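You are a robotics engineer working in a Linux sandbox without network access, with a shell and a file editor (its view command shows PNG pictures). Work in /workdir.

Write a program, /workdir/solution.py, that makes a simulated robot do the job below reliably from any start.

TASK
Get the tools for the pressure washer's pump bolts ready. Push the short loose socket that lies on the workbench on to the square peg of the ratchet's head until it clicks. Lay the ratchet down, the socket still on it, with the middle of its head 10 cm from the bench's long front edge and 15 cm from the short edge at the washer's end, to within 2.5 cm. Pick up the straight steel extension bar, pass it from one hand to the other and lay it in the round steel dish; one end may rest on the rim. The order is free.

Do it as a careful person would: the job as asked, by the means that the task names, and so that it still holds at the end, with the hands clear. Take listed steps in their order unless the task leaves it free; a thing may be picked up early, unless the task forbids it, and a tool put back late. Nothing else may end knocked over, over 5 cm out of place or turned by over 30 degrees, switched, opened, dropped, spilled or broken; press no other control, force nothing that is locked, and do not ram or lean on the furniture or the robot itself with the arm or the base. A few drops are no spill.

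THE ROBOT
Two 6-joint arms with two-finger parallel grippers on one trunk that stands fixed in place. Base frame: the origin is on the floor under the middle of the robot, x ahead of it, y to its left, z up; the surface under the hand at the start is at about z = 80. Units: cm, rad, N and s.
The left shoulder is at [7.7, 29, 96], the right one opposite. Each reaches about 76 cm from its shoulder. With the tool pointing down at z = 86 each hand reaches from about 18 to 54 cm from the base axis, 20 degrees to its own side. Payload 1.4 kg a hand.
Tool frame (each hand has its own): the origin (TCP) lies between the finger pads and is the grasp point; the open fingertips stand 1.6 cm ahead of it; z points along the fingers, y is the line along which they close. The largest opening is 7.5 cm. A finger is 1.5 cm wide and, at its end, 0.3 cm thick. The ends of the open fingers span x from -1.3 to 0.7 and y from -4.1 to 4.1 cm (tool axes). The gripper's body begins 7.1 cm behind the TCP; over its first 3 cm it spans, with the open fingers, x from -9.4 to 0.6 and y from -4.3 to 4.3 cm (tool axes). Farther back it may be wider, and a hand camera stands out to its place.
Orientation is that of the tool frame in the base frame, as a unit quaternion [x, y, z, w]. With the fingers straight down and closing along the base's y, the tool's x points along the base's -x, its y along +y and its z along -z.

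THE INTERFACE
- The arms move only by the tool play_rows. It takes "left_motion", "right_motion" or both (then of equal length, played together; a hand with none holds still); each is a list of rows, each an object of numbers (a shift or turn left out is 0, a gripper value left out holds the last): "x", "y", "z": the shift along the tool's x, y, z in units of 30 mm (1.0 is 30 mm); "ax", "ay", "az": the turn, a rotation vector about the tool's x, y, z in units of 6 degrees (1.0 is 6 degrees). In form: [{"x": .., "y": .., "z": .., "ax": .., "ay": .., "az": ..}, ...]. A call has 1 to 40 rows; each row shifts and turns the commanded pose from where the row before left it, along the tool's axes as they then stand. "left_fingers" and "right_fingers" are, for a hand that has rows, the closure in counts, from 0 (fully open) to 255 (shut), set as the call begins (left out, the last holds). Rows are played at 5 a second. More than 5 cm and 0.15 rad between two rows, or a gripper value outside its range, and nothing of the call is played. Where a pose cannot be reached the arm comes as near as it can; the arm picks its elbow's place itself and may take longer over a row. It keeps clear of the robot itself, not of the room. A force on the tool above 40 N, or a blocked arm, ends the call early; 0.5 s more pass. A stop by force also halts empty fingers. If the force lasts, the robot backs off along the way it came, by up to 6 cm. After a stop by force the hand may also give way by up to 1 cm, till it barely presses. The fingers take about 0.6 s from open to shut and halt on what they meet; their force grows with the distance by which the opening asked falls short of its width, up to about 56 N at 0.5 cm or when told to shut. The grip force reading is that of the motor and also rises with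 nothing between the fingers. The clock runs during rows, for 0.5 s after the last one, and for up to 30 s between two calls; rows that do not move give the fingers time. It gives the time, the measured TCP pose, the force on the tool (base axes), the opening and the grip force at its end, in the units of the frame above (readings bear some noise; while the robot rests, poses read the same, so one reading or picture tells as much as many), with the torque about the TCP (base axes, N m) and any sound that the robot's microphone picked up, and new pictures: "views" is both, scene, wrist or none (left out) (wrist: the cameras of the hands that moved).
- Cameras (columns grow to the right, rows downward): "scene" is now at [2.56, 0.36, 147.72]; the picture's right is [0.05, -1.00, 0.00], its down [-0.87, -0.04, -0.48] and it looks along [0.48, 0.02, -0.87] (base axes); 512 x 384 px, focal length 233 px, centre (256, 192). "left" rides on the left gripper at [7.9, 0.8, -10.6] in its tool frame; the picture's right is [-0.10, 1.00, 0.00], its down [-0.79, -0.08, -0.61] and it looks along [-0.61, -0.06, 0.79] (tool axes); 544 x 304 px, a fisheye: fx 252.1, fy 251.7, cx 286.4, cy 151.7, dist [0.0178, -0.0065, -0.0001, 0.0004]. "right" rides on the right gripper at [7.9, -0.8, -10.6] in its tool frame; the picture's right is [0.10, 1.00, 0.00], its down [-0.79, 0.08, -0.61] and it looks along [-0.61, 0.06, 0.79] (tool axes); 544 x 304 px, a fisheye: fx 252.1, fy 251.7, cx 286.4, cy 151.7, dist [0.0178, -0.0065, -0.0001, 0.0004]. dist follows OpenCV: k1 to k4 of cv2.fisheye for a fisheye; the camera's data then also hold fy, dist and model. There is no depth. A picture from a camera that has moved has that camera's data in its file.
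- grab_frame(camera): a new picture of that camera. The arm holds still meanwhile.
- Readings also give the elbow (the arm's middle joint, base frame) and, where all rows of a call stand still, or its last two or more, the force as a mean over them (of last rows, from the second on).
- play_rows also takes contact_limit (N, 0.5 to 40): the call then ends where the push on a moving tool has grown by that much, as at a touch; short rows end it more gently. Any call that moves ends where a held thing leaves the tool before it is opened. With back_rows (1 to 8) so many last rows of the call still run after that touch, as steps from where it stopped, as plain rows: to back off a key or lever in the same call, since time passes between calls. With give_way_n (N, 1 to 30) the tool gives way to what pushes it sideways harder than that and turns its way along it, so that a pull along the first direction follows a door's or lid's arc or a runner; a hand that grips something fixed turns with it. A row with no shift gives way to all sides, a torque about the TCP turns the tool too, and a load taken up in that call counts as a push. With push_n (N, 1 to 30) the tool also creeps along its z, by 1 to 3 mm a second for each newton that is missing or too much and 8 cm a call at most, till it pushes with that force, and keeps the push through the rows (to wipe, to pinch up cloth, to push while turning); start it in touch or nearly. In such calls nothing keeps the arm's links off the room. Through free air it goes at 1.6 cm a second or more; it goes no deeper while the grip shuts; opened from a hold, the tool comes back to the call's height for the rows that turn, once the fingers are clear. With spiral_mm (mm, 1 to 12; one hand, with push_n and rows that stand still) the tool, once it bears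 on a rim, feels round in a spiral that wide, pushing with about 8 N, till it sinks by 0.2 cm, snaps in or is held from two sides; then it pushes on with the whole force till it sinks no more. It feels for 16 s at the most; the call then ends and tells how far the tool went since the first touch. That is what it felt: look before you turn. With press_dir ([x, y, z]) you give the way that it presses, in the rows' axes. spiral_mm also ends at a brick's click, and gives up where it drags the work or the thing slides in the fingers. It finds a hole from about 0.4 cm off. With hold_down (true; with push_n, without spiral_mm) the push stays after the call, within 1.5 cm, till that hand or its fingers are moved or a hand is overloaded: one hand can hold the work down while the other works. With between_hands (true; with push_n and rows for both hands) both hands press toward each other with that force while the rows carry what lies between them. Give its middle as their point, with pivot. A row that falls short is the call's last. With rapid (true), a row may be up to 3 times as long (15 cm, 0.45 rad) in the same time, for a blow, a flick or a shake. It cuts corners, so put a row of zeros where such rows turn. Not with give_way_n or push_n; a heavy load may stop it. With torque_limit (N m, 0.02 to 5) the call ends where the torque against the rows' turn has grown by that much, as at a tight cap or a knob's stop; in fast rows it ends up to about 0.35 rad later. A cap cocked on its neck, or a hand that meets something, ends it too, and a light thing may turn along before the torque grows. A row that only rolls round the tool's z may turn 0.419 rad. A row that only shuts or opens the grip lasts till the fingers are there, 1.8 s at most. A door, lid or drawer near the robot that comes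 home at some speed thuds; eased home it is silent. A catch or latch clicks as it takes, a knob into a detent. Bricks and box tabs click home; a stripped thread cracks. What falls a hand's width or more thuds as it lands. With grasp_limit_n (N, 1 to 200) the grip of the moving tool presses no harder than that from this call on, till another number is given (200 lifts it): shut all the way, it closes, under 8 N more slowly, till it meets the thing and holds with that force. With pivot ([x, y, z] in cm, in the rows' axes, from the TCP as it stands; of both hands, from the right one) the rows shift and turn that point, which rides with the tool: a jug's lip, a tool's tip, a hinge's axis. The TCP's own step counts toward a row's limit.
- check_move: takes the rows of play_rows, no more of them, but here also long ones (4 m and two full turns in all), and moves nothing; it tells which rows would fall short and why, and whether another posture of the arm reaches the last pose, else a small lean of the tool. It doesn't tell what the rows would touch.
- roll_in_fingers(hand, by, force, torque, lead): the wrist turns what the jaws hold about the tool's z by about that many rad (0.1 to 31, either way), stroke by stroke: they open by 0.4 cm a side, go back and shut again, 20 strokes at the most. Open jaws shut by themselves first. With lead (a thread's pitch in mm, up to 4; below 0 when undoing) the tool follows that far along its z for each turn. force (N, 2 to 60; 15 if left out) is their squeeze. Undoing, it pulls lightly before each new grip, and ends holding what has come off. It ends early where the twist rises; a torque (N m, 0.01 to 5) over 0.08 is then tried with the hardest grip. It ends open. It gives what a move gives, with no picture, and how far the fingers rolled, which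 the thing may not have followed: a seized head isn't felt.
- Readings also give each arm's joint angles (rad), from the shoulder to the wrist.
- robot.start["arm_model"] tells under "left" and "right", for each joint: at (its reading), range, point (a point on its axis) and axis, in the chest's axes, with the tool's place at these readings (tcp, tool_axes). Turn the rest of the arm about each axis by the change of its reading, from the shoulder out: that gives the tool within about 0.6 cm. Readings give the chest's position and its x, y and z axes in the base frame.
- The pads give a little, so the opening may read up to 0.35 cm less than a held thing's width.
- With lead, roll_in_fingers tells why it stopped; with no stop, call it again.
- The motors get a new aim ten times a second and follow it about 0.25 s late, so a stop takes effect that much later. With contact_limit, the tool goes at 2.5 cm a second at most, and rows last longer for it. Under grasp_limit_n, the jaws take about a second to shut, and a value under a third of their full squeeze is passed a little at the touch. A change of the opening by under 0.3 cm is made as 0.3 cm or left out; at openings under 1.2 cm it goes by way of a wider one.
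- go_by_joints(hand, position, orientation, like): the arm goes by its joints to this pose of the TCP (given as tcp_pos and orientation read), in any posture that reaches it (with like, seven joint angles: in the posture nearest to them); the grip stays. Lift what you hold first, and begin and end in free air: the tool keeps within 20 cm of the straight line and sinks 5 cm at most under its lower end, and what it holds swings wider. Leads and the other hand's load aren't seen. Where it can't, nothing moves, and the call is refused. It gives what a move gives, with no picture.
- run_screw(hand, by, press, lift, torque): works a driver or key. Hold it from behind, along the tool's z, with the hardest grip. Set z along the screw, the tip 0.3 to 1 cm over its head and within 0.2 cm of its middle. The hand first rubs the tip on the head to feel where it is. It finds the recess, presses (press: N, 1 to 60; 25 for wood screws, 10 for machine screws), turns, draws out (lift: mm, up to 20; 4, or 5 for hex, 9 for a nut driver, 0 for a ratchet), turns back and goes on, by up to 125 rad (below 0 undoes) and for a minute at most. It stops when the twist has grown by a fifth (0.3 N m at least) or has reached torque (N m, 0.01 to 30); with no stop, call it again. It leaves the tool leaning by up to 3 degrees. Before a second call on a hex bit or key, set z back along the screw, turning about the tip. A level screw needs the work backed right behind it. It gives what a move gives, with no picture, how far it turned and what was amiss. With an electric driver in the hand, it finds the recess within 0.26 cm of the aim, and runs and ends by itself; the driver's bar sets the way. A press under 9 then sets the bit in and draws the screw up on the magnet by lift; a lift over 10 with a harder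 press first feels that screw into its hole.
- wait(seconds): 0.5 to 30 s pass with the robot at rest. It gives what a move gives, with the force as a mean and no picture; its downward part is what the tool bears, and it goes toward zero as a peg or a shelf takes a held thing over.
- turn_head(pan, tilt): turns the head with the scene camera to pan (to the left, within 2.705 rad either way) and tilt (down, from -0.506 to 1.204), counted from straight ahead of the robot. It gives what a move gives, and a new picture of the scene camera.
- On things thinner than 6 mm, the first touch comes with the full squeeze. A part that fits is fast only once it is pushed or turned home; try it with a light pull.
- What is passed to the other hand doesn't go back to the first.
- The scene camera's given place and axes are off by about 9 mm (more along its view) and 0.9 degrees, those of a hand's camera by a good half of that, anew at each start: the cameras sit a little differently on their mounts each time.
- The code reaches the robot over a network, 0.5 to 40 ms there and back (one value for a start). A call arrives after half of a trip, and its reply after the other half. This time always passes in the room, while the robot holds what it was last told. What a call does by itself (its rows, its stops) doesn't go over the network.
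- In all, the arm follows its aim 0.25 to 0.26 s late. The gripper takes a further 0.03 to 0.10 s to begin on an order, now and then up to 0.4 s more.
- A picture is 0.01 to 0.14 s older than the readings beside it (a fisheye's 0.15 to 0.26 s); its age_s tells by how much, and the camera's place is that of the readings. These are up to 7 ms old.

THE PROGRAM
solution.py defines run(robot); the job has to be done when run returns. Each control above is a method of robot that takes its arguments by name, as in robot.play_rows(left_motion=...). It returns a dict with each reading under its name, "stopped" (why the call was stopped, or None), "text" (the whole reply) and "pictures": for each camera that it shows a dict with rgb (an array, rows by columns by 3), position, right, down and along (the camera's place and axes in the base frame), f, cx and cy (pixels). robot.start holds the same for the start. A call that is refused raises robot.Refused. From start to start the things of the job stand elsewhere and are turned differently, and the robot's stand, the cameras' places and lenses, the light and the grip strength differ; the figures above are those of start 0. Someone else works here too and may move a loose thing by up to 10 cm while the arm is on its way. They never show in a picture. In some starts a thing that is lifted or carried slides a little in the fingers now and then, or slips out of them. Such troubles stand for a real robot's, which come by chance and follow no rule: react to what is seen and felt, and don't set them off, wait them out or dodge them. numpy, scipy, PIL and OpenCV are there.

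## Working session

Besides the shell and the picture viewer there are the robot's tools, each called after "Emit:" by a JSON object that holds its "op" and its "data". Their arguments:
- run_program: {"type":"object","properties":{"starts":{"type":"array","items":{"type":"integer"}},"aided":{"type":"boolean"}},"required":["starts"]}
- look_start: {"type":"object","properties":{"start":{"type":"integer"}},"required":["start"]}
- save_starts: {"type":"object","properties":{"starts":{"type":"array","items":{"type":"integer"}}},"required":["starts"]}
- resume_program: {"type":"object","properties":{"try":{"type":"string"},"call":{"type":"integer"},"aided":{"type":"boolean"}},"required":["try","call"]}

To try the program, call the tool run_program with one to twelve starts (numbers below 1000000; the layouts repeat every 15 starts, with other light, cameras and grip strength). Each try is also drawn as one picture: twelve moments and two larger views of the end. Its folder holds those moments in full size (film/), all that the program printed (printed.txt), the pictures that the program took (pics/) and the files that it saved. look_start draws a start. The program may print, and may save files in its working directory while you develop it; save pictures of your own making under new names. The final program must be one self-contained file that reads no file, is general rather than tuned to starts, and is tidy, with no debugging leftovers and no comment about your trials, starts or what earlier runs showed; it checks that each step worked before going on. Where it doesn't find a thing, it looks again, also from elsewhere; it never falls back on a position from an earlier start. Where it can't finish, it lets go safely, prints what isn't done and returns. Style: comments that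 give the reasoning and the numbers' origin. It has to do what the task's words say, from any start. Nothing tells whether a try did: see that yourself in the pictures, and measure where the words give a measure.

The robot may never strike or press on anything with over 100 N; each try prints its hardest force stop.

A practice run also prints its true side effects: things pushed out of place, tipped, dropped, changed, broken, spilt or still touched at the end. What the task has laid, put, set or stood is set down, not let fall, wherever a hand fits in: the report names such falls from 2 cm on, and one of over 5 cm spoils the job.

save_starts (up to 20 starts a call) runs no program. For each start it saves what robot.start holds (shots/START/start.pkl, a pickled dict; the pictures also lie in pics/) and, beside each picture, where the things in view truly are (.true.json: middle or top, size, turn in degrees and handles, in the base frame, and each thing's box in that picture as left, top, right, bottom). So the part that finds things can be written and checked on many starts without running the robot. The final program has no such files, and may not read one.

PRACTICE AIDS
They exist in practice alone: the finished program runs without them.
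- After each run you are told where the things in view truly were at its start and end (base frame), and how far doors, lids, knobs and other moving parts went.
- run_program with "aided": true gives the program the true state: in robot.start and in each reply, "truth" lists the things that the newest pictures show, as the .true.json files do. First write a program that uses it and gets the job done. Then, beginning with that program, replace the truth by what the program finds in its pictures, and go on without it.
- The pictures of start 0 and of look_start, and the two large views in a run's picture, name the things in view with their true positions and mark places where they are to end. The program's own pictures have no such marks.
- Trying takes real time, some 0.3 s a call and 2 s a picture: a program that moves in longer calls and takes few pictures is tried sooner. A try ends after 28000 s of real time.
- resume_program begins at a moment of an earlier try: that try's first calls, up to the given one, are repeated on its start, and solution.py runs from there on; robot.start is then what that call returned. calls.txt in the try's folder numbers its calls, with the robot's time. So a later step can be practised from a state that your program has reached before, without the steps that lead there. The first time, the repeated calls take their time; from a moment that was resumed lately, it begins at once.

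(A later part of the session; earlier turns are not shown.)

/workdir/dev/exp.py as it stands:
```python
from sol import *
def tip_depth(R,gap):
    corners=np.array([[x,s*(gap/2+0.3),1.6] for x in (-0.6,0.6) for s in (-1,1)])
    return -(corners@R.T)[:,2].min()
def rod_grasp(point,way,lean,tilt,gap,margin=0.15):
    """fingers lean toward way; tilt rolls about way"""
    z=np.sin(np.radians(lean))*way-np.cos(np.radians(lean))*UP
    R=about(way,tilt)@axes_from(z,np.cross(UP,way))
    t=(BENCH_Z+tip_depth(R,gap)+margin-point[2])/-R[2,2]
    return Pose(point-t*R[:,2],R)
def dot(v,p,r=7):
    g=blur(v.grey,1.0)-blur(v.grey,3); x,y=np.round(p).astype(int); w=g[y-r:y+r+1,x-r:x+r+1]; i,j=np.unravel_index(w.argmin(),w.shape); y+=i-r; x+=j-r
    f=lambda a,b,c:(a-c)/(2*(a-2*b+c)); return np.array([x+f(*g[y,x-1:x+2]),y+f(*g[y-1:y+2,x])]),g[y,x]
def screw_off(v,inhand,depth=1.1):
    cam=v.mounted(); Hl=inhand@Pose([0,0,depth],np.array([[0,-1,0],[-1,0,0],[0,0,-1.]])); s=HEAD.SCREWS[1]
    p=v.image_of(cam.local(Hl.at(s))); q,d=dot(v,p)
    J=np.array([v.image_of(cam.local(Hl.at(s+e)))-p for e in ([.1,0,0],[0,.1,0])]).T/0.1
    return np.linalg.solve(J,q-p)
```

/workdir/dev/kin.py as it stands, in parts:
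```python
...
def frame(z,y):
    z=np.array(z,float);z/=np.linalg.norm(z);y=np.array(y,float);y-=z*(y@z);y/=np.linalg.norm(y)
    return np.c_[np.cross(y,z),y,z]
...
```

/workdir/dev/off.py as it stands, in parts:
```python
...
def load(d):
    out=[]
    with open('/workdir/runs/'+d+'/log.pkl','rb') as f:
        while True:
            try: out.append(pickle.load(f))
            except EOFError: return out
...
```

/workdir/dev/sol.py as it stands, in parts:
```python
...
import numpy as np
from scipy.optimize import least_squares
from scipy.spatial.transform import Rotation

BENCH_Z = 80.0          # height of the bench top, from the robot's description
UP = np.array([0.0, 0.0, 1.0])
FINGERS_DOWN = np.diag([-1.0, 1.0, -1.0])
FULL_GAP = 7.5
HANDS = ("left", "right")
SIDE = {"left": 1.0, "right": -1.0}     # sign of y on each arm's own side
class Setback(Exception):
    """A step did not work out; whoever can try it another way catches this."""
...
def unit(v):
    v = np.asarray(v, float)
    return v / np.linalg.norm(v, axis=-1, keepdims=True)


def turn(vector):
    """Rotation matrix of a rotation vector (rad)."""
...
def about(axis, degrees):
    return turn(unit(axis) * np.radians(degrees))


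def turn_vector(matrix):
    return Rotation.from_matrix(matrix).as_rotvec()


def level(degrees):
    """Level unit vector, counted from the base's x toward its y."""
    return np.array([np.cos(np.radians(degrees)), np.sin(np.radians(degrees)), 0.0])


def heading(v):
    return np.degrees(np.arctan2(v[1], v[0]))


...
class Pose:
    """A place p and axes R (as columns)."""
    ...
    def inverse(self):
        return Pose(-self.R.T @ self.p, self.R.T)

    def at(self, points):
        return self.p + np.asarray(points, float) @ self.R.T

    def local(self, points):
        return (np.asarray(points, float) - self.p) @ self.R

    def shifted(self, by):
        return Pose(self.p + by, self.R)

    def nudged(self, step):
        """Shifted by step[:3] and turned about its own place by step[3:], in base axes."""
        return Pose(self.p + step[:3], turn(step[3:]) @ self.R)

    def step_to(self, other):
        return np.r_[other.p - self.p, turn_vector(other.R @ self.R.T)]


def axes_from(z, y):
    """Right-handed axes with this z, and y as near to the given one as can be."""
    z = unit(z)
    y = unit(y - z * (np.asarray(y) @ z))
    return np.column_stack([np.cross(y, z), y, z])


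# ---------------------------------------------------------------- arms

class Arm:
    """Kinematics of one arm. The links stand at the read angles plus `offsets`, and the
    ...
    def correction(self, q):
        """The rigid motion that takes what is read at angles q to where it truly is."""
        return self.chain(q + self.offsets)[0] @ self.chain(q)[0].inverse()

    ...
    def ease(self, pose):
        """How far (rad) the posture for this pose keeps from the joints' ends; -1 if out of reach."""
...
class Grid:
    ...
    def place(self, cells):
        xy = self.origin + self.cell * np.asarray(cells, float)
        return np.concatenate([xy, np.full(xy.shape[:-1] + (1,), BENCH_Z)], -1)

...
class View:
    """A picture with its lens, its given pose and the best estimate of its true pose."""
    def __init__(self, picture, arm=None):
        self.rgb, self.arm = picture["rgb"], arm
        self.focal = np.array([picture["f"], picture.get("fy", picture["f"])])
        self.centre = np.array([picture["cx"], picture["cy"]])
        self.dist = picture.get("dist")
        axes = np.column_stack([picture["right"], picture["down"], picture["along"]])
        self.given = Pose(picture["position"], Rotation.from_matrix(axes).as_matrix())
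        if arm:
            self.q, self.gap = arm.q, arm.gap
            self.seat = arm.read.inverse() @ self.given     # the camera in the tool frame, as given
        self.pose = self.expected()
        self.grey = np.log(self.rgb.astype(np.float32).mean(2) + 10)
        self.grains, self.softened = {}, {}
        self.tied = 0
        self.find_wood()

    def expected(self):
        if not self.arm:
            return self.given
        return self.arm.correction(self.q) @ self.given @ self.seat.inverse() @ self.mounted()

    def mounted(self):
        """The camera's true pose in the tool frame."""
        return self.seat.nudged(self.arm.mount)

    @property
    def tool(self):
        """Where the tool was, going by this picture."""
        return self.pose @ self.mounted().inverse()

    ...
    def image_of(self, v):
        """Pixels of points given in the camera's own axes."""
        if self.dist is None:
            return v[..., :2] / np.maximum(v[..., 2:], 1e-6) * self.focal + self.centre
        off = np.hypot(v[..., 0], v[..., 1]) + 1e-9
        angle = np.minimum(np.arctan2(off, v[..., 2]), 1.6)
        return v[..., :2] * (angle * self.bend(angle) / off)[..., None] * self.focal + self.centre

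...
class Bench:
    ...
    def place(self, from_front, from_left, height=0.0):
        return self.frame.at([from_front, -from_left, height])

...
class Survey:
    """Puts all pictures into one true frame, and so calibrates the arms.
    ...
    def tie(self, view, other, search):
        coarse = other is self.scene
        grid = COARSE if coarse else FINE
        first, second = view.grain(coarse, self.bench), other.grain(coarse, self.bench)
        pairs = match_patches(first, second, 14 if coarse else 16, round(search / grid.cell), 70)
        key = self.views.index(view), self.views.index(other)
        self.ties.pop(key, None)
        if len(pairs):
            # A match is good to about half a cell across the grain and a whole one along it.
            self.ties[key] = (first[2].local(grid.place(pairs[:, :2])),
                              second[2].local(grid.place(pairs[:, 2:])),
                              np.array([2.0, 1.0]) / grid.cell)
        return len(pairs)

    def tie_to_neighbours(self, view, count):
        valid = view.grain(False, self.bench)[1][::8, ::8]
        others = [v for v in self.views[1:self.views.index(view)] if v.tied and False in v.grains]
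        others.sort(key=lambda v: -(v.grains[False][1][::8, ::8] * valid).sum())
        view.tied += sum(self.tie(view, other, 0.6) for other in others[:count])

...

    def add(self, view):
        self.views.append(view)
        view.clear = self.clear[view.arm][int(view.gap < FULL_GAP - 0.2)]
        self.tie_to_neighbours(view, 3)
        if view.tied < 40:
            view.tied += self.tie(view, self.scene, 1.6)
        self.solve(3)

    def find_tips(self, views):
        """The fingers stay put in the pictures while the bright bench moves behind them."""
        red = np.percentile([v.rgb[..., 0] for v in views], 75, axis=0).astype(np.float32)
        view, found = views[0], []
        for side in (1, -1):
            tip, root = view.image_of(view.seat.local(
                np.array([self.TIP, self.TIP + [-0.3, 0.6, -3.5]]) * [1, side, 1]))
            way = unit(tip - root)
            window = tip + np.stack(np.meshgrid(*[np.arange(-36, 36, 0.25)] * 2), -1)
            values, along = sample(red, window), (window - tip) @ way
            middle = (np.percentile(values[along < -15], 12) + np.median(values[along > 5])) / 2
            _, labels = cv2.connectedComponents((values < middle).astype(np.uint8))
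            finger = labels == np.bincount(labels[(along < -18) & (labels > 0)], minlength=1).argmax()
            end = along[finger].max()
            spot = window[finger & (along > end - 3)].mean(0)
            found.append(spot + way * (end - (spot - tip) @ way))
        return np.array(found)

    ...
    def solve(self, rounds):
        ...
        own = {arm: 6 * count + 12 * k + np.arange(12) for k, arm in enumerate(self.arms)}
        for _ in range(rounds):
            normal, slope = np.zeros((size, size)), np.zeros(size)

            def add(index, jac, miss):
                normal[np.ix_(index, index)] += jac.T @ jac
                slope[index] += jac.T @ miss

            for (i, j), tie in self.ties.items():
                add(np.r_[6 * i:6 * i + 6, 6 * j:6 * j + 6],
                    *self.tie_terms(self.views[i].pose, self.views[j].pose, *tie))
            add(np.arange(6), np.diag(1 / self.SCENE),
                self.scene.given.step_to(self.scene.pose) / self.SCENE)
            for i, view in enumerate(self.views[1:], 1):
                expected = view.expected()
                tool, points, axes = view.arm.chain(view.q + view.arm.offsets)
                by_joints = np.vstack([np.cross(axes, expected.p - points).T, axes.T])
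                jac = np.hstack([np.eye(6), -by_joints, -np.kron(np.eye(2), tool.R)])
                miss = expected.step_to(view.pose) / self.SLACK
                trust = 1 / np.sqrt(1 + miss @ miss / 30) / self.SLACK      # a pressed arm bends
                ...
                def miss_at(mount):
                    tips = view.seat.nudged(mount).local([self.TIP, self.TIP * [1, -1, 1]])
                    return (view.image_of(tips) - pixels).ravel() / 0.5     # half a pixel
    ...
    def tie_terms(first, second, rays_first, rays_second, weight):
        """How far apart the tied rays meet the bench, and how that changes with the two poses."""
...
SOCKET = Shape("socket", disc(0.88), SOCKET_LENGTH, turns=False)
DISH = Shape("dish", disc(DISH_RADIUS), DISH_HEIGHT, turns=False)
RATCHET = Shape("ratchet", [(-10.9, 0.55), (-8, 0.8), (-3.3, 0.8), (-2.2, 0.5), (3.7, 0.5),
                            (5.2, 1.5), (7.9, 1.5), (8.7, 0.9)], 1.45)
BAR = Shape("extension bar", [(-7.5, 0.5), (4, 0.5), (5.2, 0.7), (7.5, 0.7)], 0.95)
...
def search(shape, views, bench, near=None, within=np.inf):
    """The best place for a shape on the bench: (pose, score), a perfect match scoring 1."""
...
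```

```bash
cd /workdir && cat > /tmp/a.py <<'E'
import sys; sys.path.insert(0,'/workdir/dev')
from off import *
from exp import *
st=load('009_start8')[0][2]; L=Arm('left',st); R=Arm('right',st)
print(L.points,L.axes,L.limits,L.tool.p)
for S in [(45,-5),(45,0),(40,-5),(40,0),(35,5)]:
    S=np.array([*S,80.]); print('S',S)
    for lean in (15,25,35,45,55):
        print(' pick lean',lean,[round(L.ease(rod_grasp(S+[-3.2-3.7,-18.8,0.7],level(0),lean,-t,1.25,0)),2) for t in (0,10,20,30,40)])
    D=S+[14,-17,0]; way=unit((D-[6,30,80]))
    for back in (6.3,8):
      print(' lay',back,[round(L.ease(Pose(D-back*way+4.7*UP,axes_from(np.sin(np.radians(p))*way-np.cos(np.radians(p))*UP,np.cross(UP,way)))),2) for p in (20,30,40,50,60,70)])
E
python3 /tmp/a.py
```

```text
[[  6.    30.    91.91]
 [  7.73  29.    96.  ]
 [ 13.17  25.87 121.64]
 [ 34.96  13.32 123.56]
 [ 38.31  11.4  116.11]
 [ 34.87  13.42 112.63]] [[ 0.    0.   -1.  ]
 [ 0.5   0.87  0.  ]
 [ 0.5   0.87  0.  ]
 [ 0.5   0.87  0.  ]
 [ 0.87 -0.5  -0.01]
 [ 0.01 -0.01  1.  ]] [[-2.58  3.02]
 [-1.54  2.06]
 [ 0.03  3.05]
 [-1.54  1.54]
 [ 0.03  3.11]
 [-2.06  2.06]] [30.38 13.6  99.56]
S [45. -5. 80.]
 pick lean 15 [-1.0, -1.0, -1.0, np.float64(0.21), np.float64(0.38)]
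 pick lean 25 [-1.0, -1.0, np.float64(0.11), np.float64(0.33), np.float64(0.47)]
 pick lean 35 [-1.0, -1.0, np.float64(0.24), np.float64(0.41), np.float64(0.52)]
 pick lean 45 [-1.0, np.float64(0.1), np.float64(0.32), np.float64(0.46), np.float64(0.56)]
 pick lean 55 [-1.0, np.float64(0.21), np.float64(0.37), np.float64(0.48), np.float64(0.57)]
 lay 6.3 [-1.0, -1.0, -1.0, np.float64(0.06), np.float64(0.29), np.float64(0.41)]
 lay 8 [-1.0, -1.0, -1.0, np.float64(0.2), np.float64(0.37), np.float64(0.47)]
S [45.  0. 80.]
 pick lean 15 [-1.0, -1.0, np.float64(0.23), np.float64(0.4), np.float64(0.52)]
 pick lean 25 [-1.0, np.float64(0.15), np.float64(0.36), np.float64(0.49), np.float64(0.6)]
 pick lean 35 [np.float64(-0.05), np.float64(0.28), np.float64(0.44), np.float64(0.56), np.float64(0.65)]
 pick lean 45 [np.float64(0.19), np.float64(0.37), np.float64(0.5), np.float64(0.6), np.float64(0.69)]
 pick lean 55 [np.float64(0.3), np.float64(0.44), np.float64(0.54), np.float64(0.63), np.float64(0.7)]
 lay 6.3 [-1.0, -1.0, np.float64(-0.02), np.float64(0.29), np.float64(0.44), np.float64(0.53)]
 lay 8 [-1.0, -1.0, np.float64(0.16), np.float64(0.37), np.float64(0.5), np.float64(0.59)]
S [40. -5. 80.]
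 pick lean 15 [-1.0, -1.0, np.float64(0.13), np.float64(0.35), np.float64(0.49)]
 pick lean 25 [-1.0, -1.0, np.float64(0.26), np.float64(0.43), np.float64(0.55)]
 pick lean 35 [-1.0, np.float64(0.1), np.float64(0.34), np.float64(0.49), np.float64(0.59)]
 pick lean 45 [-1.0, np.float64(0.21), np.float64(0.39), np.float64(0.52), np.float64(0.62)]
 pick lean 55 [np.float64(-0.03), np.float64(0.27), np.float64(0.42), np.float64(0.53), np.float64(0.62)]
 lay 6.3 [-1.0, -1.0, np.float64(-0.01), np.float64(0.3), np.float64(0.44), np.float64(0.54)]
 lay 8 [-1.0, -1.0, np.float64(0.17), np.float64(0.37), np.float64(0.5), np.float64(0.59)]
S [40.  0. 80.]
 pick lean 15 [-1.0, np.float64(0.16), np.float64(0.37), np.float64(0.51), np.float64(0.62)]
 pick lean 25 [-1.0, np.float64(0.29), np.float64(0.45), np.float64(0.58), np.float64(0.68)]
 pick lean 35 [np.float64(0.16), np.float64(0.37), np.float64(0.52), np.float64(0.63), np.float64(0.72)]
 pick lean 45 [np.float64(0.27), np.float64(0.43), np.float64(0.56), np.float64(0.66), np.float64(0.74)]
 pick lean 55 [np.float64(0.34), np.float64(0.48), np.float64(0.59), np.float64(0.68), np.float64(0.75)]
 lay 6.3 [-1.0, -1.0, np.float64(0.28), np.float64(0.45), np.float64(0.56), np.float64(0.64)]
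 lay 8 [-1.0, np.float64(0.12), np.float64(0.36), np.float64(0.51), np.float64(0.61), np.float64(0.69)]
S [35.  5. 80.]
 pick lean 15 [np.float64(0.31), np.float64(0.48), np.float64(0.6), np.float64(0.71), np.float64(0.8)]
 pick lean 25 [np.float64(0.39), np.float64(0.54), np.float64(0.66), np.float64(0.76), np.float64(0.85)]
 pick lean 35 [np.float64(0.46), np.float64(0.59), np.float64(0.7), np.float64(0.8), np.float64(0.83)]
 pick lean 45 [np.float64(0.51), np.float64(0.63), np.float64(0.73), np.float64(0.82), np.float64(0.8)]
 pick lean 55 [np.float64(0.55), np.float64(0.65), np.float64(0.69), np.float64(0.73), np.float64(0.77)]
 lay 6.3 [np.float64(0.19), np.float64(0.4), np.float64(0.55), np.float64(0.67), np.float64(0.76), np.float64(0.83)]
 lay 8 [np.float64(0.28), np.float64(0.46), np.float64(0.6), np.float64(0.71), np.float64(0.8), np.float64(0.87)]
```

```bash
cd /workdir && mkdir -p old && cp -r src old/src1 && cp dev/sol.py old/sol1.py && python3 - <<'E'
import re
p='/workdir/src/a_geometry.py'; s=open(p).read()
i=s.index('# ---------------------------------------------------------------- arms')
s=s[:i]+'''def camera_pose(picture):
    axes = np.column_stack([picture["right"], picture["down"], picture["along"]])
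    return Pose(picture["position"], Rotation.from_matrix(axes).as_matrix())


# ---------------------------------------------------------------- arms

class Arm:
    """Kinematics of one arm. The links stand at the read angles plus `offsets`, and the
    camera sits `mount` away from where it is told to be; Survey estimates both."""

    JOINTS = [0, 1, 3, 4, 5, 6]     # the third of the seven readings is a dummy
    # How far friction alone keeps each joint from its command (measured in free air).
    FRICTION = np.radians([0.25, 0.75, 0.5, 0.4, 0.4, 0.45])

    def __init__(self, name, start):
        model = start["arm_model"][name]
        chest = Pose(start["chest position"], np.array(start["chest axes"]).T)
        self.name = name
        self.home = np.array(model["at"])[self.JOINTS]
        self.limits = np.array(model["range"])[self.JOINTS]
        self.points = chest.at(np.array(model["point"])[self.JOINTS])
        self.axes = unit(np.array(model["axis"])[self.JOINTS] @ chest.R.T)
        tool_axes = Rotation.from_matrix(chest.R @ np.array(model["tool_axes"]).T).as_matrix()
        self.tool = Pose(chest.at(model["tcp"]), tool_axes)
        read = Pose(start[name + "_tcp_pos"],
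                    Rotation.from_quat(start[name + "_orientation"]).as_matrix())
        self.seat = read.inverse() @ camera_pose(start["pictures"][name])
        self.offsets = np.zeros(6)
        self.mount = np.zeros(6)
        self.take(start)
        self.aim = self.q       # the commanded angles, which the rows count from

    def take(self, reply):
        self.q = np.array(reply[self.name + "_joint angles"])[self.JOINTS]
        self.gap = reply[self.name + "_finger_gap"]
        self.force = np.array(reply[self.name + "_contact_force"])

    def chain(self, q):
        """Tool pose at these angles, and a point and the direction of each joint's axis."""
        carried, points, axes = Pose(np.zeros(3)), [], []
        for point, axis, angle in zip(self.points, self.axes, q - self.home):
            points.append(carried.at(point))
            axes.append(carried.R @ axis)
            R = turn(axis * angle)
            carried = carried @ Pose(point - R @ point, R)
        return carried @ self.tool, np.array(points), np.array(axes)

    def pose_at(self, q):
        """Where the tool truly is when these angles are read."""
        return self.chain(q + self.offsets)[0]

    @property
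    def pose(self):
        return self.pose_at(self.q)

    @property
    def camera(self):
        """The camera's true pose in the tool frame."""
        return self.seat.nudged(self.mount)

    def absorb_lag(self):
        """In free air, lag beyond friction is the sag of a load. Counting the command from
        where the arm hangs makes later moves allow for it."""
        self.aim = self.q + np.clip(self.aim - self.q, -self.FRICTION, self.FRICTION)

    def solve(self, pose, seed):
        """Angles to be read when the tool truly has this pose; None if out of reach."""
        q = seed.copy()
        low, high = self.limits[:, 0] + 0.02, self.limits[:, 1] - 0.02
        weights = np.array([1, 1, 1, 20, 20, 20])   # a turn counts as over a hand's length
        for _ in range(40):
            now, points, axes = self.chain(q + self.offsets)
            miss = now.step_to(pose) * weights
            if np.linalg.norm(miss) < 0.005:
                return q
            jac = np.vstack([np.cross(axes, now.p - points).T, axes.T]) * weights[:, None]
            step = np.linalg.solve(jac.T @ jac + 0.3 * np.eye(6), jac.T @ miss)
            q, before = np.clip(q + step / max(1, np.abs(step).max() / 0.4), low, high), q
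            if np.abs(q - before).max() < 1e-5:
                break
        return None

    def ease(self, *poses):
        """How far (rad) the postures for these poses keep from the joints' ends; -1 if out of reach."""
        q, least = self.home, np.inf
        for pose in poses:
            q = self.solve(pose, q)
            if q is None:
                return -1.0
            room = np.minimum(q - self.limits[:, 0], self.limits[:, 1] - q)
            room[2] = (q[2] - 0.45) / 2     # the elbow: near straight, the arm is soft and inexact
            room[3] *= 2                    # the wrist's pitch works near its end in all downward poses
            least = min(least, room.min())
        return least
'''
s=s.replace("from scipy.optimize import least_squares\n","")
open(p,'w').write(s)

p='/workdir/src/b_survey.py'; s=open(p).read()
s=s.replace('''        axes = np.column_stack([picture["right"], picture["down"], picture["along"]])
        self.given = Pose(picture["position"], Rotation.from_matrix(axes).as_matrix())
        if arm:
            self.q, self.gap = arm.q, arm.gap
            self.seat = arm.read.inverse() @ self.given     # the camera in the tool frame, as given
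        self.pose = self.expected()
''','''        self.given = camera_pose(picture)
        if arm:
            self.q, self.gap = arm.q, arm.gap
        self.pose = self.expected()
''')
s=s.replace('''        if not self.arm:
            return self.given
        return self.arm.correction(self.q) @ self.given @ self.seat.inverse() @ self.mounted()

    def mounted(self):
        """The camera's true pose in the tool frame."""
        return self.seat.nudged(self.arm.mount)
''','''        return self.arm.pose_at(self.q) @ self.arm.camera if self.arm else self.given
''')
s=s.replace("return self.pose @ self.mounted().inverse()","return self.pose @ self.arm.camera.inverse()")
s=s.replace('''        key = self.views.index(view), self.views.index(other)
        self.ties.pop(key, None)
''','''        self.ties.pop((view, other), None)
''')
s=s.replace('''            self.ties[key] = (first[2].local(grid.place(pairs[:, :2])),
                              second[2].local(grid.place(pairs[:, 2:])),
                              np.array([2.0, 1.0]) / grid.cell)''','''            self.ties[view, other] = (first[2].local(grid.place(pairs[:, :2])),
                                      second[2].local(grid.place(pairs[:, 2:])),
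                                      np.array([2.0, 1.0]) / grid.cell)''')
s=s.replace('''    def add(self, view):
        self.views.append(view)
''','''    def add(self, view):
        """Takes in a later picture. The first ones stay for good, of the rest the last few."""
        if len(self.views) > 20:
            old = self.views.pop(-7)
            self.ties = {pair: tie for pair, tie in self.ties.items() if old not in pair}
        self.views.append(view)
''')
s=s.replace("view.image_of(view.seat.local(\n","view.image_of(view.arm.seat.local(\n")
s=s.replace('''            for (i, j), tie in self.ties.items():
                add(np.r_[6 * i:6 * i + 6, 6 * j:6 * j + 6],
                    *self.tie_terms(self.views[i].pose, self.views[j].pose, *tie))
''','''            for (first, second), tie in self.ties.items():
                i, j = self.views.index(first), self.views.index(second)
                add(np.r_[6 * i:6 * i + 6, 6 * j:6 * j + 6],
                    *self.tie_terms(first.pose, second.pose, *tie))
''')
s=s.replace("tips = view.seat.nudged(mount)","tips = view.arm.seat.nudged(mount)")
open(p,'w').write(s)
E
cat > src/d_motion.py <<'E'


# ---------------------------------------------------------------- moving

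def lean(hand, yaw=0.0, pitch=0.0, roll=0.0):
    """Tool axes: turned inward by yaw, then leant so that the fingers point ahead by pitch
    and toward the other arm by roll (degrees)."""
    side = SIDE[hand]
    return (about([1, 0, 0], -side * roll) @ about([0, 1, 0], -pitch)
            @ about(UP, -side * yaw) @ FINGERS_DOWN)


def slanted(way, slant, tilt=0.0):
    """Tool axes with the fingers closing across the level direction `way`: they point along it
    by `slant` from straight down (the camera trails), and are tilted about it (degrees)."""
    z = np.sin(np.radians(slant)) * way - np.cos(np.radians(slant)) * UP
    return about(way, tilt) @ axes_from(z, np.cross(UP, way))


class Body:
    """The robot's controls, in true poses."""

    def __init__(self, robot):
        self.robot = robot
        self.arms = {hand: Arm(hand, robot.start) for hand in HANDS}
        self.reply = robot.start
        self.survey = None

    def take(self, reply):
        self.reply = reply
        for arm in self.arms.values():
            arm.take(reply)
        return reply

    def route(self, hand, goals, pace):
        """Joint angles along straight lines through the goals, `pace` cm (or a twentieth of
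        that in rad) apart, slowing at the end so that the soft arm does not overshoot."""
        arm = self.arms[hand]
        q, angles = arm.aim, []
        start = arm.pose_at(q)
        for goal in goals:
            step = start.step_to(goal)
            span = max(np.linalg.norm(step[:3]), 20 * np.linalg.norm(step[3:]))
            shares = np.linspace(0, 1, int(span / pace) + 2)[1:]
            if goal is goals[-1] and span > pace / 2:
                shares = np.r_[shares[:-1], 1 - shares[0] * np.array([0.45, 0.12, 0])]
            for share in shares:
                pose = start.nudged(share * step)
                found = arm.solve(pose, q)
                if found is None and share == 1:
                    raise Setback(f"the {hand} hand cannot reach {pose.p.round(1)}")
                if found is not None:
                    q = found
                    angles.append(q)
            start = goal
        return angles

    def play(self, routes, **options):
        """Plays the routes of one or both hands. True if nothing stopped them."""
        length = max(len(angles) for angles in routes.values())
        for first in range(0, length, 40):
            rows = {}
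            for hand, angles in routes.items():
                arm, rows[hand + "_motion"] = self.arms[hand], []
                for k in range(first, min(first + 40, length)):
                    q = angles[min(k, len(angles) - 1)]
                    step = arm.chain(arm.aim)[0].inverse() @ arm.chain(q)[0]
                    numbers = np.r_[step.p / 3, np.degrees(turn_vector(step.R)) / 6]
                    rows[hand + "_motion"].append(
                        dict(zip(("x", "y", "z", "ax", "ay", "az"), numbers.tolist())))
                    arm.aim = q
            reply = self.take(self.robot.play_rows(**rows, **options))
            # After a stop, or a pose out of reach, the rows count from where the tool is.
            short = [hand for hand in routes
                     if reply["stopped"] or f"{hand} hand out of reach" in reply["text"]]
            for hand in short:
                self.arms[hand].aim = self.arms[hand].q
            if short:
                return False
        return True

    def press(self, hand, *goals, pace=0.5, **options):
        """A move that may end in touch: the soft arm presses by 3 to 4 N for each cm it falls short."""
        return self.play({hand: self.route(hand, goals, pace)}, **options)

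    def move(self, hand, *goals, pace=2.5, **options):
        """A move through free air."""
        self.press(hand, *goals, pace=pace, **options)
        self.arms[hand].absorb_lag()
        if np.linalg.norm(self.arms[hand].pose.p - goals[-1].p) > 3.5:
            raise Setback(f"the {hand} hand was held up on its way")

    def rest(self, hand, rows=2, **options):
        return self.play({hand: [self.arms[hand].aim] * rows}, **options)

    def settle(self, hand, goal, tolerance=0.15, tries=4):
        """Friction leaves the tool millimetres off its command, so the miss is added to it."""
        arm = self.arms[hand]
        for _ in range(tries):
            miss = arm.pose.step_to(goal)
            if np.linalg.norm(miss[:3]) < tolerance and np.linalg.norm(miss[3:]) < 0.015:
                break
            self.press(hand, arm.pose_at(arm.aim).nudged(0.8 * miss), pace=2.0)
        return np.linalg.norm(arm.pose.p - goal.p)

    def fingers(self, hand, gap, rows=4, **options):
        counts = int(round(255 * (1 - gap / FULL_GAP)))
        self.rest(hand, rows, **{hand + "_fingers": counts}, **options)

    def pictured(self, hand):
        """The picture that came with the last reply."""
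        view = View(self.reply["pictures"][hand], self.arms[hand])
        if self.survey.clear:
            view.clear = self.survey.clear[view.arm][int(view.gap < FULL_GAP - 0.2)]
        return view

    def photograph(self, hand, *goals, pace=2.5):
        """Moves, and takes a picture after a rest, as it may be 0.26 s old."""
        arm = self.arms[hand]
        angles = self.route(hand, goals, pace) or [arm.aim]
        if not self.play({hand: angles + angles[-1:] * 2}, views="wrist"):
            self.rest(hand, views="wrist")
        if goals:
            arm.absorb_lag()
        return self.pictured(hand)

    def look(self, hand, *goals, pace=2.5):
        view = self.photograph(hand, *goals, pace=pace)
        self.survey.add(view)
        return view

    def parking(self, hand):
        """Out to the side, where the arm hides nothing from the head's camera."""
        return Pose([24, 40 * SIDE[hand], 100], FINGERS_DOWN)

    # TCP behind the bench's front edge, to the arm's own side, above the bench; yaw, pitch, roll.
    # They vary every joint, look at the bench's near half and keep 15 cm short of the washer.
    CALIBRATION = [(2, 14, 17, 0, -8, 0), (8, 6, 12, -25, 12, 15), (6, 0, 18, 30, 10, 20),
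                   (10, 8, 11, 85, 25, 0), (2, -6, 12, 60, -5, 25), (0, 18, 10, 70, 0, -8)]

    def within_reach(self, hand, pose):
        """The pose, drawn toward the shoulder till the arm has it with ease."""
        arm = self.arms[hand]
        for _ in range(20):
            if arm.ease(pose) > 0.15:
                break
            pose = pose.shifted(1.5 * unit((arm.points[0] - pose.p) * [1, 1, 0]))
        return pose

    def calibrate(self):
        self.play({hand: self.route(hand, [self.parking(hand)], 3.0) for hand in HANDS})
        scene = View(self.take(self.robot.turn_head(pan=0.0, tilt=1.0))["pictures"]["scene"])
        self.survey = Survey(self.arms, scene)
        front = self.survey.bench.place(0, 27)[0]
        views = []
        for hand in HANDS:
            for depth, out, height, *angles in self.CALIBRATION:
                pose = Pose([front + depth, SIDE[hand] * out, BENCH_Z + height], lean(hand, *angles))
                views.append(self.photograph(hand, self.within_reach(hand, pose), pace=3.0))
            self.move(hand, self.parking(hand), pace=3.0)
        self.survey.calibrate(views)
E
python3 - <<'E'
p='/workdir/src/b_survey.py'; s=open(p).read()
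s=s.replace('''        view.clear = self.clear[view.arm][int(view.gap < FULL_GAP - 0.2)]
        self.tie_to_neighbours(view, 3)''','''        self.tie_to_neighbours(view, 3)''')
open(p,'w').write(s)
E
cat > dev/wrap.py <<'E'
import sys, os, re, pickle, time, traceback, numpy as np
np.set_printoptions(precision=2,suppress=True,linewidth=220)
def load_log(d):
    out=[]
    with open('/workdir/runs/'+d+'/log.pkl','rb') as f:
        while True:
            try: out.append(pickle.load(f))
            except (EOFError,pickle.UnpicklingError): return out
class Diverged(BaseException): pass
def differs(a,b):
    if isinstance(a,dict): return set(a)!=set(b) or any(differs(a[k],b[k]) for k in a)
    if isinstance(a,list): return len(a)!=len(b) or any(differs(x,y) for x,y in zip(a,b))
    if isinstance(a,float): return abs(a-b)>0.03
    return a!=b
class Log:
    """logs calls; replays the first `upto` calls of an earlier log"""
    class Refused(Exception): pass
    def __init__(s,robot,past=None,upto=0,strict=True):
        s.r=robot; s.past=past; s.upto=upto; s.n=0; s.truth={}; s.strict=strict
        s.start=past[0][2] if past else robot.start
        if robot: s.Refused=robot.Refused
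        s.f=open('log.pkl','wb') if robot else None; s.put(('start',{},s.start)); s.up(s.start)
    def put(s,x):
        if s.f: pickle.dump(x,s.f); s.f.flush()
    def up(s,r):
        for t in r.get('truth',[]): s.truth[t['name']]=t
    def __getattr__(s,name):
        def call(**k):
            s.n+=1
            if s.n<=s.upto and s.n<len(s.past):
                n0,k0,out=s.past[s.n]
                if n0!=name or differs(k,k0):
                    print('DIVERGED at',s.n)
                    if s.strict or n0!=name: raise Diverged()
                k=k0
            elif s.r is None: raise Diverged()
            else: out=getattr(s.r,name)(**k)
            s.put((name,k,out)); s.up(out)
            ex=' | '.join(l for l in out.get('text','').split('\n') if l and not l.startswith(('left_','right_','clock','chest','head pan','left joints','right joints')))
            if ex: print(f'   [#{s.n} {name}] {ex}')
            return out
        return call
def start_id():
    m=re.search(r'start(\d+)',os.getcwd()); return int(m.group(1)) if m else None
ROBOT=[None]
def note(*a):
    r=ROBOT[0]; print(f'#{r.n}',*[round(float(x),2) if isinstance(x,(float,np.floating)) else x for x in a])
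def truth(*names):
    T=ROBOT[0].truth; return [(n[:4],T[n]['centre'],T[n]['yaw'],T[n]['tilt']) for n in T if any(n.startswith(x) for x in names)]
def wrapped(main,robot,resume=None,strict=True):
    import sol; sol.note=note; sol.truth=truth
    real=sys.stdout; sys.stdout=open('dev.txt','w',buffering=1); t=time.time()
    try:
        ROBOT[0]=Log(robot,load_log(resume[0]),resume[1],strict) if resume else Log(robot)
        main(ROBOT[0])
    except (Exception,Diverged):
        traceback.print_exc(file=sys.stdout); print(traceback.format_exc()[-400:],file=real)
    finally:
        print('calls',ROBOT[0].n,'real time',round(time.time()-t),'cpu',round(time.process_time())); sys.stdout=real
def offline(main,run,upto=10**6,strict=True):
    import sol; sol.note=note; sol.truth=truth
    ROBOT[0]=Log(None,load_log(run),upto,strict)
    try: return main(ROBOT[0])
    except Diverged: print('end of replay at',ROBOT[0].n)
E
sed -i 's/^def resurvey.*/def _old_resurvey(d,ncal=12,upto=10**6):/' dev/off.py
cat > dev/build.sh <<'E'
#!/bin/bash
cat /workdir/src/[a-z]_*.py > /workdir/dev/sol.py
E
dev/build.sh
cat > solution.py <<'E'
import sys; sys.path.insert(0,'/workdir/dev')
from sol import *
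from wrap import *
def main(robot):
    b=Body(robot); b.calibrate(); s=b.survey
    for h,a in b.arms.items(): note(h,np.degrees(a.offsets),a.mount[:3],np.degrees(a.mount[3:]))
    note([v.tied for v in s.views],s.bench.frame.p,heading(s.bench.frame.R[:,0]),s.bench.clarity)
    for sh in (DISH,RATCHET,BAR,SOCKET):
        p,sc=search(sh,s.views,s.bench); note(sh.name,p.p,heading(p.R[:,0]),sc)
    note(truth('sock','ratc','ext','steel'))
def run(robot): wrapped(main,robot)
E
```

```text
(no output)
```

Emit:
{"op": "run_program", "data": {"starts": [3,10,7,6,21,37,44,58], "aided": true}}

```text
start 3: the program ran to its end; ended at 45 s after 16 calls; force stops 0; side effects: none; picture: runs/021_start3/film.png
truly, at the start (base frame, cm): ratchet middle [52.5, -0.6, 81.6], turned -90.0 degrees; workbench top [78.2, -52.4, 80.0], turned -90.0 degrees; extension bar middle [41.8, -23.8, 80.7], turned -91.0 degrees; steel parts dish middle [59.0, -22.0, 82.1], turned -90.0 degrees; socket middle [45.0, -5.0, 81.3], turned -90.0 degrees
truly, at the end (base frame, cm): ratchet middle [52.5, -0.6, 81.6], turned -90.0 degrees; workbench top [78.2, -52.4, 80.0], turned -90.0 degrees; extension bar middle [41.8, -23.8, 80.7], turned -91.0 degrees; steel parts dish middle [59.0, -22.0, 82.1], turned -90.0 degrees; socket middle [45.0, -5.0, 81.3], turned -90.0 degrees
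truly, parts that move: right washer wheel turns from 0 (shut) to 360 (open) degrees: 0 at the start, 0 to 0 on the way, 0 at the end

start 10: the program ran to its end; ended at 44 s after 16 calls; force stops 0; side effects: none; picture: runs/021_start10/film.png
truly, at the start (base frame, cm): ratchet middle [45.2, 14.8, 81.6], turned -90.0 degrees; workbench top [73.2, -42.3, 80.0], turned -90.0 degrees; extension bar middle [36.9, -13.8, 80.7], turned -91.0 degrees; steel parts dish middle [54.0, -12.0, 82.1], turned -90.0 degrees; socket middle [40.0, 5.0, 81.3], turned -90.0 degrees; pump bolt middle [69.5, 18.8, 80.6], turned -138.0 degrees
truly, at the end (base frame, cm): ratchet middle [45.2, 14.8, 81.6], turned -90.0 degrees; workbench top [73.2, -42.3, 80.0], turned -90.0 degrees; extension bar middle [36.9, -13.8, 80.7], turned -91.0 degrees; steel parts dish middle [54.0, -12.0, 82.1], turned -90.0 degrees; socket middle [40.0, 5.0, 81.3], turned -90.0 degrees; spanner middle [62.5, -42.0, 80.4], turned -86.0 degrees
truly, parts that move: right washer wheel turns from 0 (shut) to 360 (open) degrees: 0 at the start, 0 to 0 on the way, 0 at the end; old pump inlet nut turns from 0 (shut) to 360 (open) degrees: -0 at the start, -0 to -0 on the way, -0 at the end

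start 7: the program ran to its end; ended at 44 s after 16 calls; force stops 0; side effects: none; picture: runs/021_start7/film.png
truly, at the start (base frame, cm): ratchet middle [55.9, 6.1, 81.6], turned -90.0 degrees; workbench top [78.2, -47.4, 80.0], turned -90.0 degrees; extension bar middle [41.8, -18.8, 80.7], turned -91.0 degrees; steel parts dish middle [59.0, -17.0, 82.1], turned -90.0 degrees; socket middle [45.0, 0.0, 81.3], turned -90.0 degrees
truly, at the end (base frame, cm): ratchet middle [55.9, 6.1, 81.6], turned -90.0 degrees; workbench top [78.2, -47.4, 80.0], turned -90.0 degrees; extension bar middle [41.8, -18.8, 80.7], turned -91.0 degrees; steel parts dish middle [59.0, -17.0, 82.1], turned -90.0 degrees
truly, parts that move: right washer wheel turns from 0 (shut) to 360 (open) degrees: 0 at the start, 0 to 0 on the way, 0 at the end; right engine lug slides from 0 (shut) to 0 (open) mm: 0 at the start, 0 to 0 on the way, 0 at the end; old pump inlet nut turns from 0 (shut) to 360 (open) degrees: -0 at the start, -0 to -0 on the way, -0 at the end

start 6: the program ran to its end; ended at 45 s after 16 calls; force stops 0; side effects: none; picture: runs/021_start6/film.png
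truly, at the start (base frame, cm): ratchet middle [44.9, 9.5, 81.6], turned -90.0 degrees; workbench top [68.2, -42.4, 80.0], turned -90.0 degrees; extension bar middle [31.8, -13.8, 80.7], turned -91.0 degrees; steel parts dish middle [49.0, -12.0, 82.1], turned -90.0 degrees; socket middle [35.0, 5.0, 81.3], turned -90.0 degrees; pump bolt middle [64.5, 18.8, 80.6], turned -138.0 degrees; right washer wheel middle [68.5, -11.4, 95.3], turned to 0.0 degrees (shut 0.0, open 360.0)
truly, at the end (base frame, cm): ratchet middle [44.9, 9.5, 81.6], turned -90.0 degrees; workbench top [68.2, -42.4, 80.0], turned -90.0 degrees; extension bar middle [31.8, -13.8, 80.7], turned -91.0 degrees; steel parts dish middle [49.0, -12.0, 82.1], turned -90.0 degrees; spanner middle [57.5, -42.0, 80.4], turned -86.0 degrees; socket middle [35.0, 5.0, 81.3], turned -90.0 degrees
truly, parts that move: right washer wheel turns from 0 (shut) to 360 (open) degrees: 0 at the start, 0 to 0 on the way, 0 at the end; old pump inlet nut turns from 0 (shut) to 360 (open) degrees: -0 at the start, -0 to -0 on the way, -0 at the end; right engine lug slides from 0 (shut) to 0 (open) mm: 0 at the start, 0 to 0 on the way, 0 at the end

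start 21: the program ran to its end; ended at 44 s after 16 calls; force stops 0; side effects: none; picture: runs/021_start21/film.png
truly, at the start (base frame, cm): ratchet middle [44.9, 9.5, 81.6], turned -90.0 degrees; workbench top [68.2, -42.4, 80.0], turned -90.0 degrees; extension bar middle [31.8, -13.8, 80.7], turned -91.0 degrees; steel parts dish middle [49.0, -12.0, 82.1], turned -90.0 degrees; socket middle [35.0, 5.0, 81.3], turned -90.0 degrees; pump bolt middle [64.5, 18.8, 80.6], turned -138.0 degrees; right washer wheel middle [68.5, -11.4, 95.3], turned to 0.0 degrees (shut 0.0, open 360.0)
truly, at the end (base frame, cm): ratchet middle [44.9, 9.5, 81.6], turned -90.0 degrees; workbench top [68.2, -42.4, 80.0], turned -90.0 degrees; extension bar middle [31.8, -13.8, 80.7], turned -91.0 degrees; steel parts dish middle [49.0, -12.0, 82.1], turned -90.0 degrees; spanner middle [57.5, -42.0, 80.4], turned -86.0 degrees; socket middle [35.0, 5.0, 81.3], turned -90.0 degrees
truly, parts that move: right washer wheel turns from 0 (shut) to 360 (open) degrees: 0 at the start, 0 to 0 on the way, 0 at the end; old pump inlet nut turns from 0 (shut) to 360 (open) degrees: -0 at the start, -0 to -0 on the way, -0 at the end

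start 37: the program ran to its end; ended at 45 s after 16 calls; force stops 0; side effects: none; picture: runs/021_start37/film.png
truly, at the start (base frame, cm): ratchet middle [55.9, 6.1, 81.6], turned -90.0 degrees; workbench top [78.2, -47.4, 80.0], turned -90.0 degrees; extension bar middle [41.8, -18.8, 80.7], turned -91.0 degrees; steel parts dish middle [59.0, -17.0, 82.1], turned -90.0 degrees; socket middle [45.0, 0.0, 81.3], turned -90.0 degrees
truly, at the end (base frame, cm): ratchet middle [55.9, 6.1, 81.6], turned -90.0 degrees; workbench top [78.2, -47.4, 80.0], turned -90.0 degrees; extension bar middle [41.8, -18.8, 80.7], turned -91.0 degrees; steel parts dish middle [59.0, -17.0, 82.1], turned -90.0 degrees
truly, parts that move: right washer wheel turns from 0 (shut) to 360 (open) degrees: 0 at the start, 0 to 0 on the way, 0 at the end

start 44: the program ran to its end; ended at 44 s after 16 calls; force stops 0; side effects: none; picture: runs/021_start44/film.png
truly, at the start (base frame, cm): ratchet middle [51.2, 8.6, 81.6], turned -90.0 degrees; workbench top [73.2, -47.4, 80.0], turned -90.0 degrees; extension bar middle [36.8, -18.8, 80.7], turned -91.0 degrees; steel parts dish middle [54.0, -17.0, 82.1], turned -90.0 degrees; socket middle [40.0, 0.0, 81.3], turned -90.0 degrees; right washer wheel middle [73.5, -16.4, 95.3], turned to 0.0 degrees (shut 0.0, open 360.0)
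truly, at the end (base frame, cm): ratchet middle [51.2, 8.6, 81.6], turned -90.0 degrees; workbench top [73.2, -47.4, 80.0], turned -90.0 degrees; extension bar middle [36.8, -18.8, 80.7], turned -91.0 degrees; steel parts dish middle [54.0, -17.0, 82.1], turned -90.0 degrees; spanner middle [62.5, -47.0, 80.4], turned -86.0 degrees
truly, parts that move: right washer wheel turns from 0 (shut) to 360 (open) degrees: 0 at the start, 0 to 0 on the way, 0 at the end; old pump inlet nut turns from 0 (shut) to 360 (open) degrees: -0 at the start, -0 to -0 on the way, -0 at the end

start 58: the program ran to its end; ended at 45 s after 16 calls; force stops 0; side effects: none; picture: runs/021_start58/film.png
truly, at the start (base frame, cm): ratchet middle [51.5, 0.2, 81.6], turned -90.0 degrees; workbench top [78.2, -52.4, 80.0], turned -90.0 degrees; extension bar middle [41.8, -23.8, 80.7], turned -91.0 degrees; steel parts dish middle [59.0, -22.0, 82.1], turned -90.0 degrees; socket middle [45.0, -5.0, 81.3], turned -90.0 degrees
truly, at the end (base frame, cm): ratchet middle [51.5, 0.2, 81.6], turned -90.0 degrees; workbench top [78.2, -52.4, 80.0], turned -90.0 degrees; extension bar middle [41.8, -23.8, 80.7], turned -91.0 degrees; steel parts dish middle [59.0, -22.0, 82.1], turned -90.0 degrees; socket middle [45.0, -5.0, 81.3], turned -90.0 degrees
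truly, parts that move: right washer wheel turns from 0 (shut) to 360 (open) degrees: 0 at the start, 0 to 0 on the way, 0 at the end
```

```bash
cd /workdir; for d in runs/021_*; do echo $d; cat $d/dev.txt; done
```

```text
runs/021_start10
#16 left [-2.55  1.58 -1.54  3.73  0.69  1.54] [-0.89 -0.22  1.15] [-0.45 -0.19 -0.02]
#16 right [ 2.27 -0.36  0.19 -3.9   0.17 -5.25] [-0.15 -0.23 -0.51] [ 0.02 -0.12 -0.41]
#16 [0, 59, 112, 174, 209, 282, 215, 286, 320, 324, 316, 334, 299] [30.37 33.46 80.  ] 2.5 0.22
#16 dish [ 54.84 -10.44  80.  ] 0.0 0.59
#16 ratchet [45.1  15.11 80.  ] -87.62 0.72
#16 extension bar [ 38.48 -13.04  80.  ] -1.62 0.65
#16 socket [40.16  6.04 80.  ] 0.0 0.82
#16 [('ratc', [45.2, 14.8, 81.6], -90.0, 23), ('exte', [36.9, -13.8, 80.7], -91.0, 91), ('stee', [54.0, -12.0, 82.1], -90.0, 0), ('sock', [40.0, 5.0, 81.3], -90.0, 0)]
calls 16 real time 129 cpu 22
runs/021_start21
#16 left [-2.42  0.79 -0.38  3.88  0.41 -3.38] [ 0.44  0.4  -0.53] [ 0.58  0.19 -0.02]
#16 right [ 1.9   0.24 -0.21 -1.61  0.3  -1.46] [-0.46 -0.    0.91] [ 0.71  0.09 -0.02]
#16 [0, 62, 123, 183, 233, 283, 280, 284, 295, 294, 285, 311, 300] [25.25 33.4  80.  ] 2.0 0.23
#16 dish [ 49.2  -10.52  80.  ] 0.0 0.63
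#16 ratchet [44.47  9.87 80.  ] -88.25 0.69
#16 extension bar [ 32.78 -13.04  80.  ] -1.88 0.64
#16 socket [34.6  6.  80. ] 0.0 0.8
#16 [('ratc', [44.9, 9.5, 81.6], -90.0, 23), ('exte', [31.8, -13.8, 80.7], -91.0, 91), ('stee', [49.0, -12.0, 82.1], -90.0, 0), ('sock', [35.0, 5.0, 81.3], -90.0, 0)]
calls 16 real time 122 cpu 22
runs/021_start3
#16 left [-0.69  0.55 -0.83 -0.38  0.65  0.31] [-0.13 -0.15  0.31] [ 0.08 -0.   -0.13]
#16 right [ 0.17  0.04 -0.31 -1.88  0.36  0.45] [ 0.19 -0.1   0.72] [-0.36  0.01 -0.32]
#16 [0, 59, 111, 158, 218, 228, 267, 270, 301, 297, 296, 325, 262] [37.6 22.8 80. ] 0.0 0.28
#16 dish [ 60.   -21.74  80.  ] 0.0 0.62
#16 ratchet [53.49 -1.36 80.  ] -90.0 0.72
#16 extension bar [ 43.58 -23.8   80.  ] -3.75 0.62
#16 socket [45.91 -4.76 80.  ] 0.0 0.8
#16 [('ratc', [52.5, -0.6, 81.6], -90.0, 23), ('exte', [41.8, -23.8, 80.7], -91.0, 91), ('stee', [59.0, -22.0, 82.1], -90.0, 0), ('sock', [45.0, -5.0, 81.3], -90.0, 0)]
calls 16 real time 129 cpu 21
runs/021_start37
#16 left [-0.97  0.54 -0.6   1.52  0.58  1.19] [ 0.15 -0.1  -0.4 ] [ 0.01 -0.3  -0.36]
#16 right [ 1.51  0.12 -0.44 -1.27  2.15 -3.76] [-0.48 -0.56  1.03] [ 0.16 -0.48  0.28]
#16 [0, 61, 113, 182, 241, 279, 266, 299, 308, 309, 329, 322, 231] [36.22 27.74 80.  ] 1.0 0.25
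#16 dish [ 59.46 -16.53  80.  ] 0.0 0.63
#16 ratchet [56.07  5.53 80.  ] -89.75 0.66
#16 extension bar [ 43.09 -18.72  80.  ] -3.0 0.63
#16 socket [45.2   0.33 80.  ] 0.0 0.84
#16 [('ratc', [55.9, 6.1, 81.6], -90.0, 23), ('exte', [41.8, -18.8, 80.7], -91.0, 91), ('stee', [59.0, -17.0, 82.1], -90.0, 0), ('sock', [45.0, 0.0, 81.3], -90.0, 0)]
calls 16 real time 131 cpu 22
runs/021_start44
#16 left [-0.87  0.47 -0.42  0.77 -1.31 -6.09] [-1.29 -0.03  0.18] [ 0.36 -0.33 -0.16]
#16 right [-0.48 -0.02  0.01  0.44 -0.84  1.2 ] [-0.22 -0.11  0.09] [ 0.36 -0.22 -0.  ]
#16 [0, 53, 112, 160, 220, 260, 231, 261, 281, 312, 304, 326, 237] [31.6 27.8 80. ] 0.0 0.26
#16 dish [ 54.02 -16.94  80.  ] 0.0 0.66
#16 ratchet [51.32  7.74 80.  ] -90.5 0.69
#16 extension bar [51.8  11.28 80.  ] 90.38 0.6
#16 socket [40.   0.2 80. ] 0.0 0.83
#16 [('ratc', [51.2, 8.6, 81.6], -90.0, 23), ('exte', [36.8, -18.8, 80.7], -91.0, 91), ('stee', [54.0, -17.0, 82.1], -90.0, 0), ('sock', [40.0, 0.0, 81.3], -90.0, 0)]
calls 16 real time 119 cpu 21
runs/021_start58
#16 left [ 0.91  0.12 -0.49 -2.    1.38  1.94] [ 0.95 -0.05 -1.12] [0.14 0.13 0.09]
#16 right [-1.41  0.42 -0.59  0.89  0.38  3.01] [0.1  0.19 0.41] [-0.55  0.    0.07]
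#16 [0, 56, 125, 181, 236, 265, 283, 245, 290, 299, 290, 305, 238] [37.99 22.21 80.  ] -1.5 0.28
#16 dish [ 59.29 -23.02  80.  ] 0.0 0.65
#16 ratchet [52.34 -1.62 80.  ] -91.25 0.73
#16 extension bar [52.82  1.84 80.  ] 89.5 0.64
#16 socket [45.64 -5.66 80.  ] 0.0 0.78
#16 [('ratc', [51.5, 0.2, 81.6], -90.0, 23), ('exte', [41.8, -23.8, 80.7], -91.0, 91), ('stee', [59.0, -22.0, 82.1], -90.0, 0), ('sock', [45.0, -5.0, 81.3], -90.0, 0)]
calls 16 real time 132 cpu 21
runs/021_start6
#16 left [-2.32  0.96 -0.44  3.84  0.57 -3.07] [ 0.36  0.37 -0.43] [-0.34 -0.63 -0.26]
#16 right [ 1.78  0.08  0.1  -1.83  0.18 -1.35] [ 0.21  0.09 -0.17] [ 0.23 -0.47 -0.14]
#16 [0, 64, 124, 182, 248, 296, 283, 310, 313, 308, 298, 328, 310] [25.05 33.39 80.  ] 2.0 0.25
#16 dish [ 49.16 -10.6   80.  ] 0.0 0.64
#16 ratchet [44.44  9.77 80.  ] -88.5 0.7
#16 extension bar [ 32.65 -13.08  80.  ] -1.88 0.65
#16 socket [34.58  5.96 80.  ] 0.0 0.83
#16 [('ratc', [44.9, 9.5, 81.6], -90.0, 23), ('exte', [31.8, -13.8, 80.7], -91.0, 91), ('stee', [49.0, -12.0, 82.1], -90.0, 0), ('sock', [35.0, 5.0, 81.3], -90.0, 0)]
calls 16 real time 119 cpu 22
runs/021_start7
#16 left [-0.93  0.47 -0.67  1.53  0.65  0.9 ] [ 0.32 -0.35 -0.38] [0.01 0.22 0.02]
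#16 right [ 1.54 -0.02 -0.36 -1.14  2.32 -3.57] [ 0.06  0.27 -0.11] [ 0.28  0.36 -0.1 ]
#16 [0, 53, 106, 172, 203, 265, 278, 228, 314, 308, 303, 301, 225] [36.22 27.74 80.  ] 1.0 0.25
#16 dish [ 59.49 -16.66  80.  ] 0.0 0.63
#16 ratchet [56.14  5.48 80.  ] -89.75 0.69
#16 extension bar [ 42.96 -18.78  80.  ] -3.25 0.63
#16 socket [45.2   0.28 80.  ] 0.0 0.84
#16 [('ratc', [55.9, 6.1, 81.6], -90.0, 23), ('exte', [41.8, -18.8, 80.7], -91.0, 91), ('stee', [59.0, -17.0, 82.1], -90.0, 0), ('sock', [45.0, 0.0, 81.3], -90.0, 0)]
calls 16 real time 118 cpu 21
```

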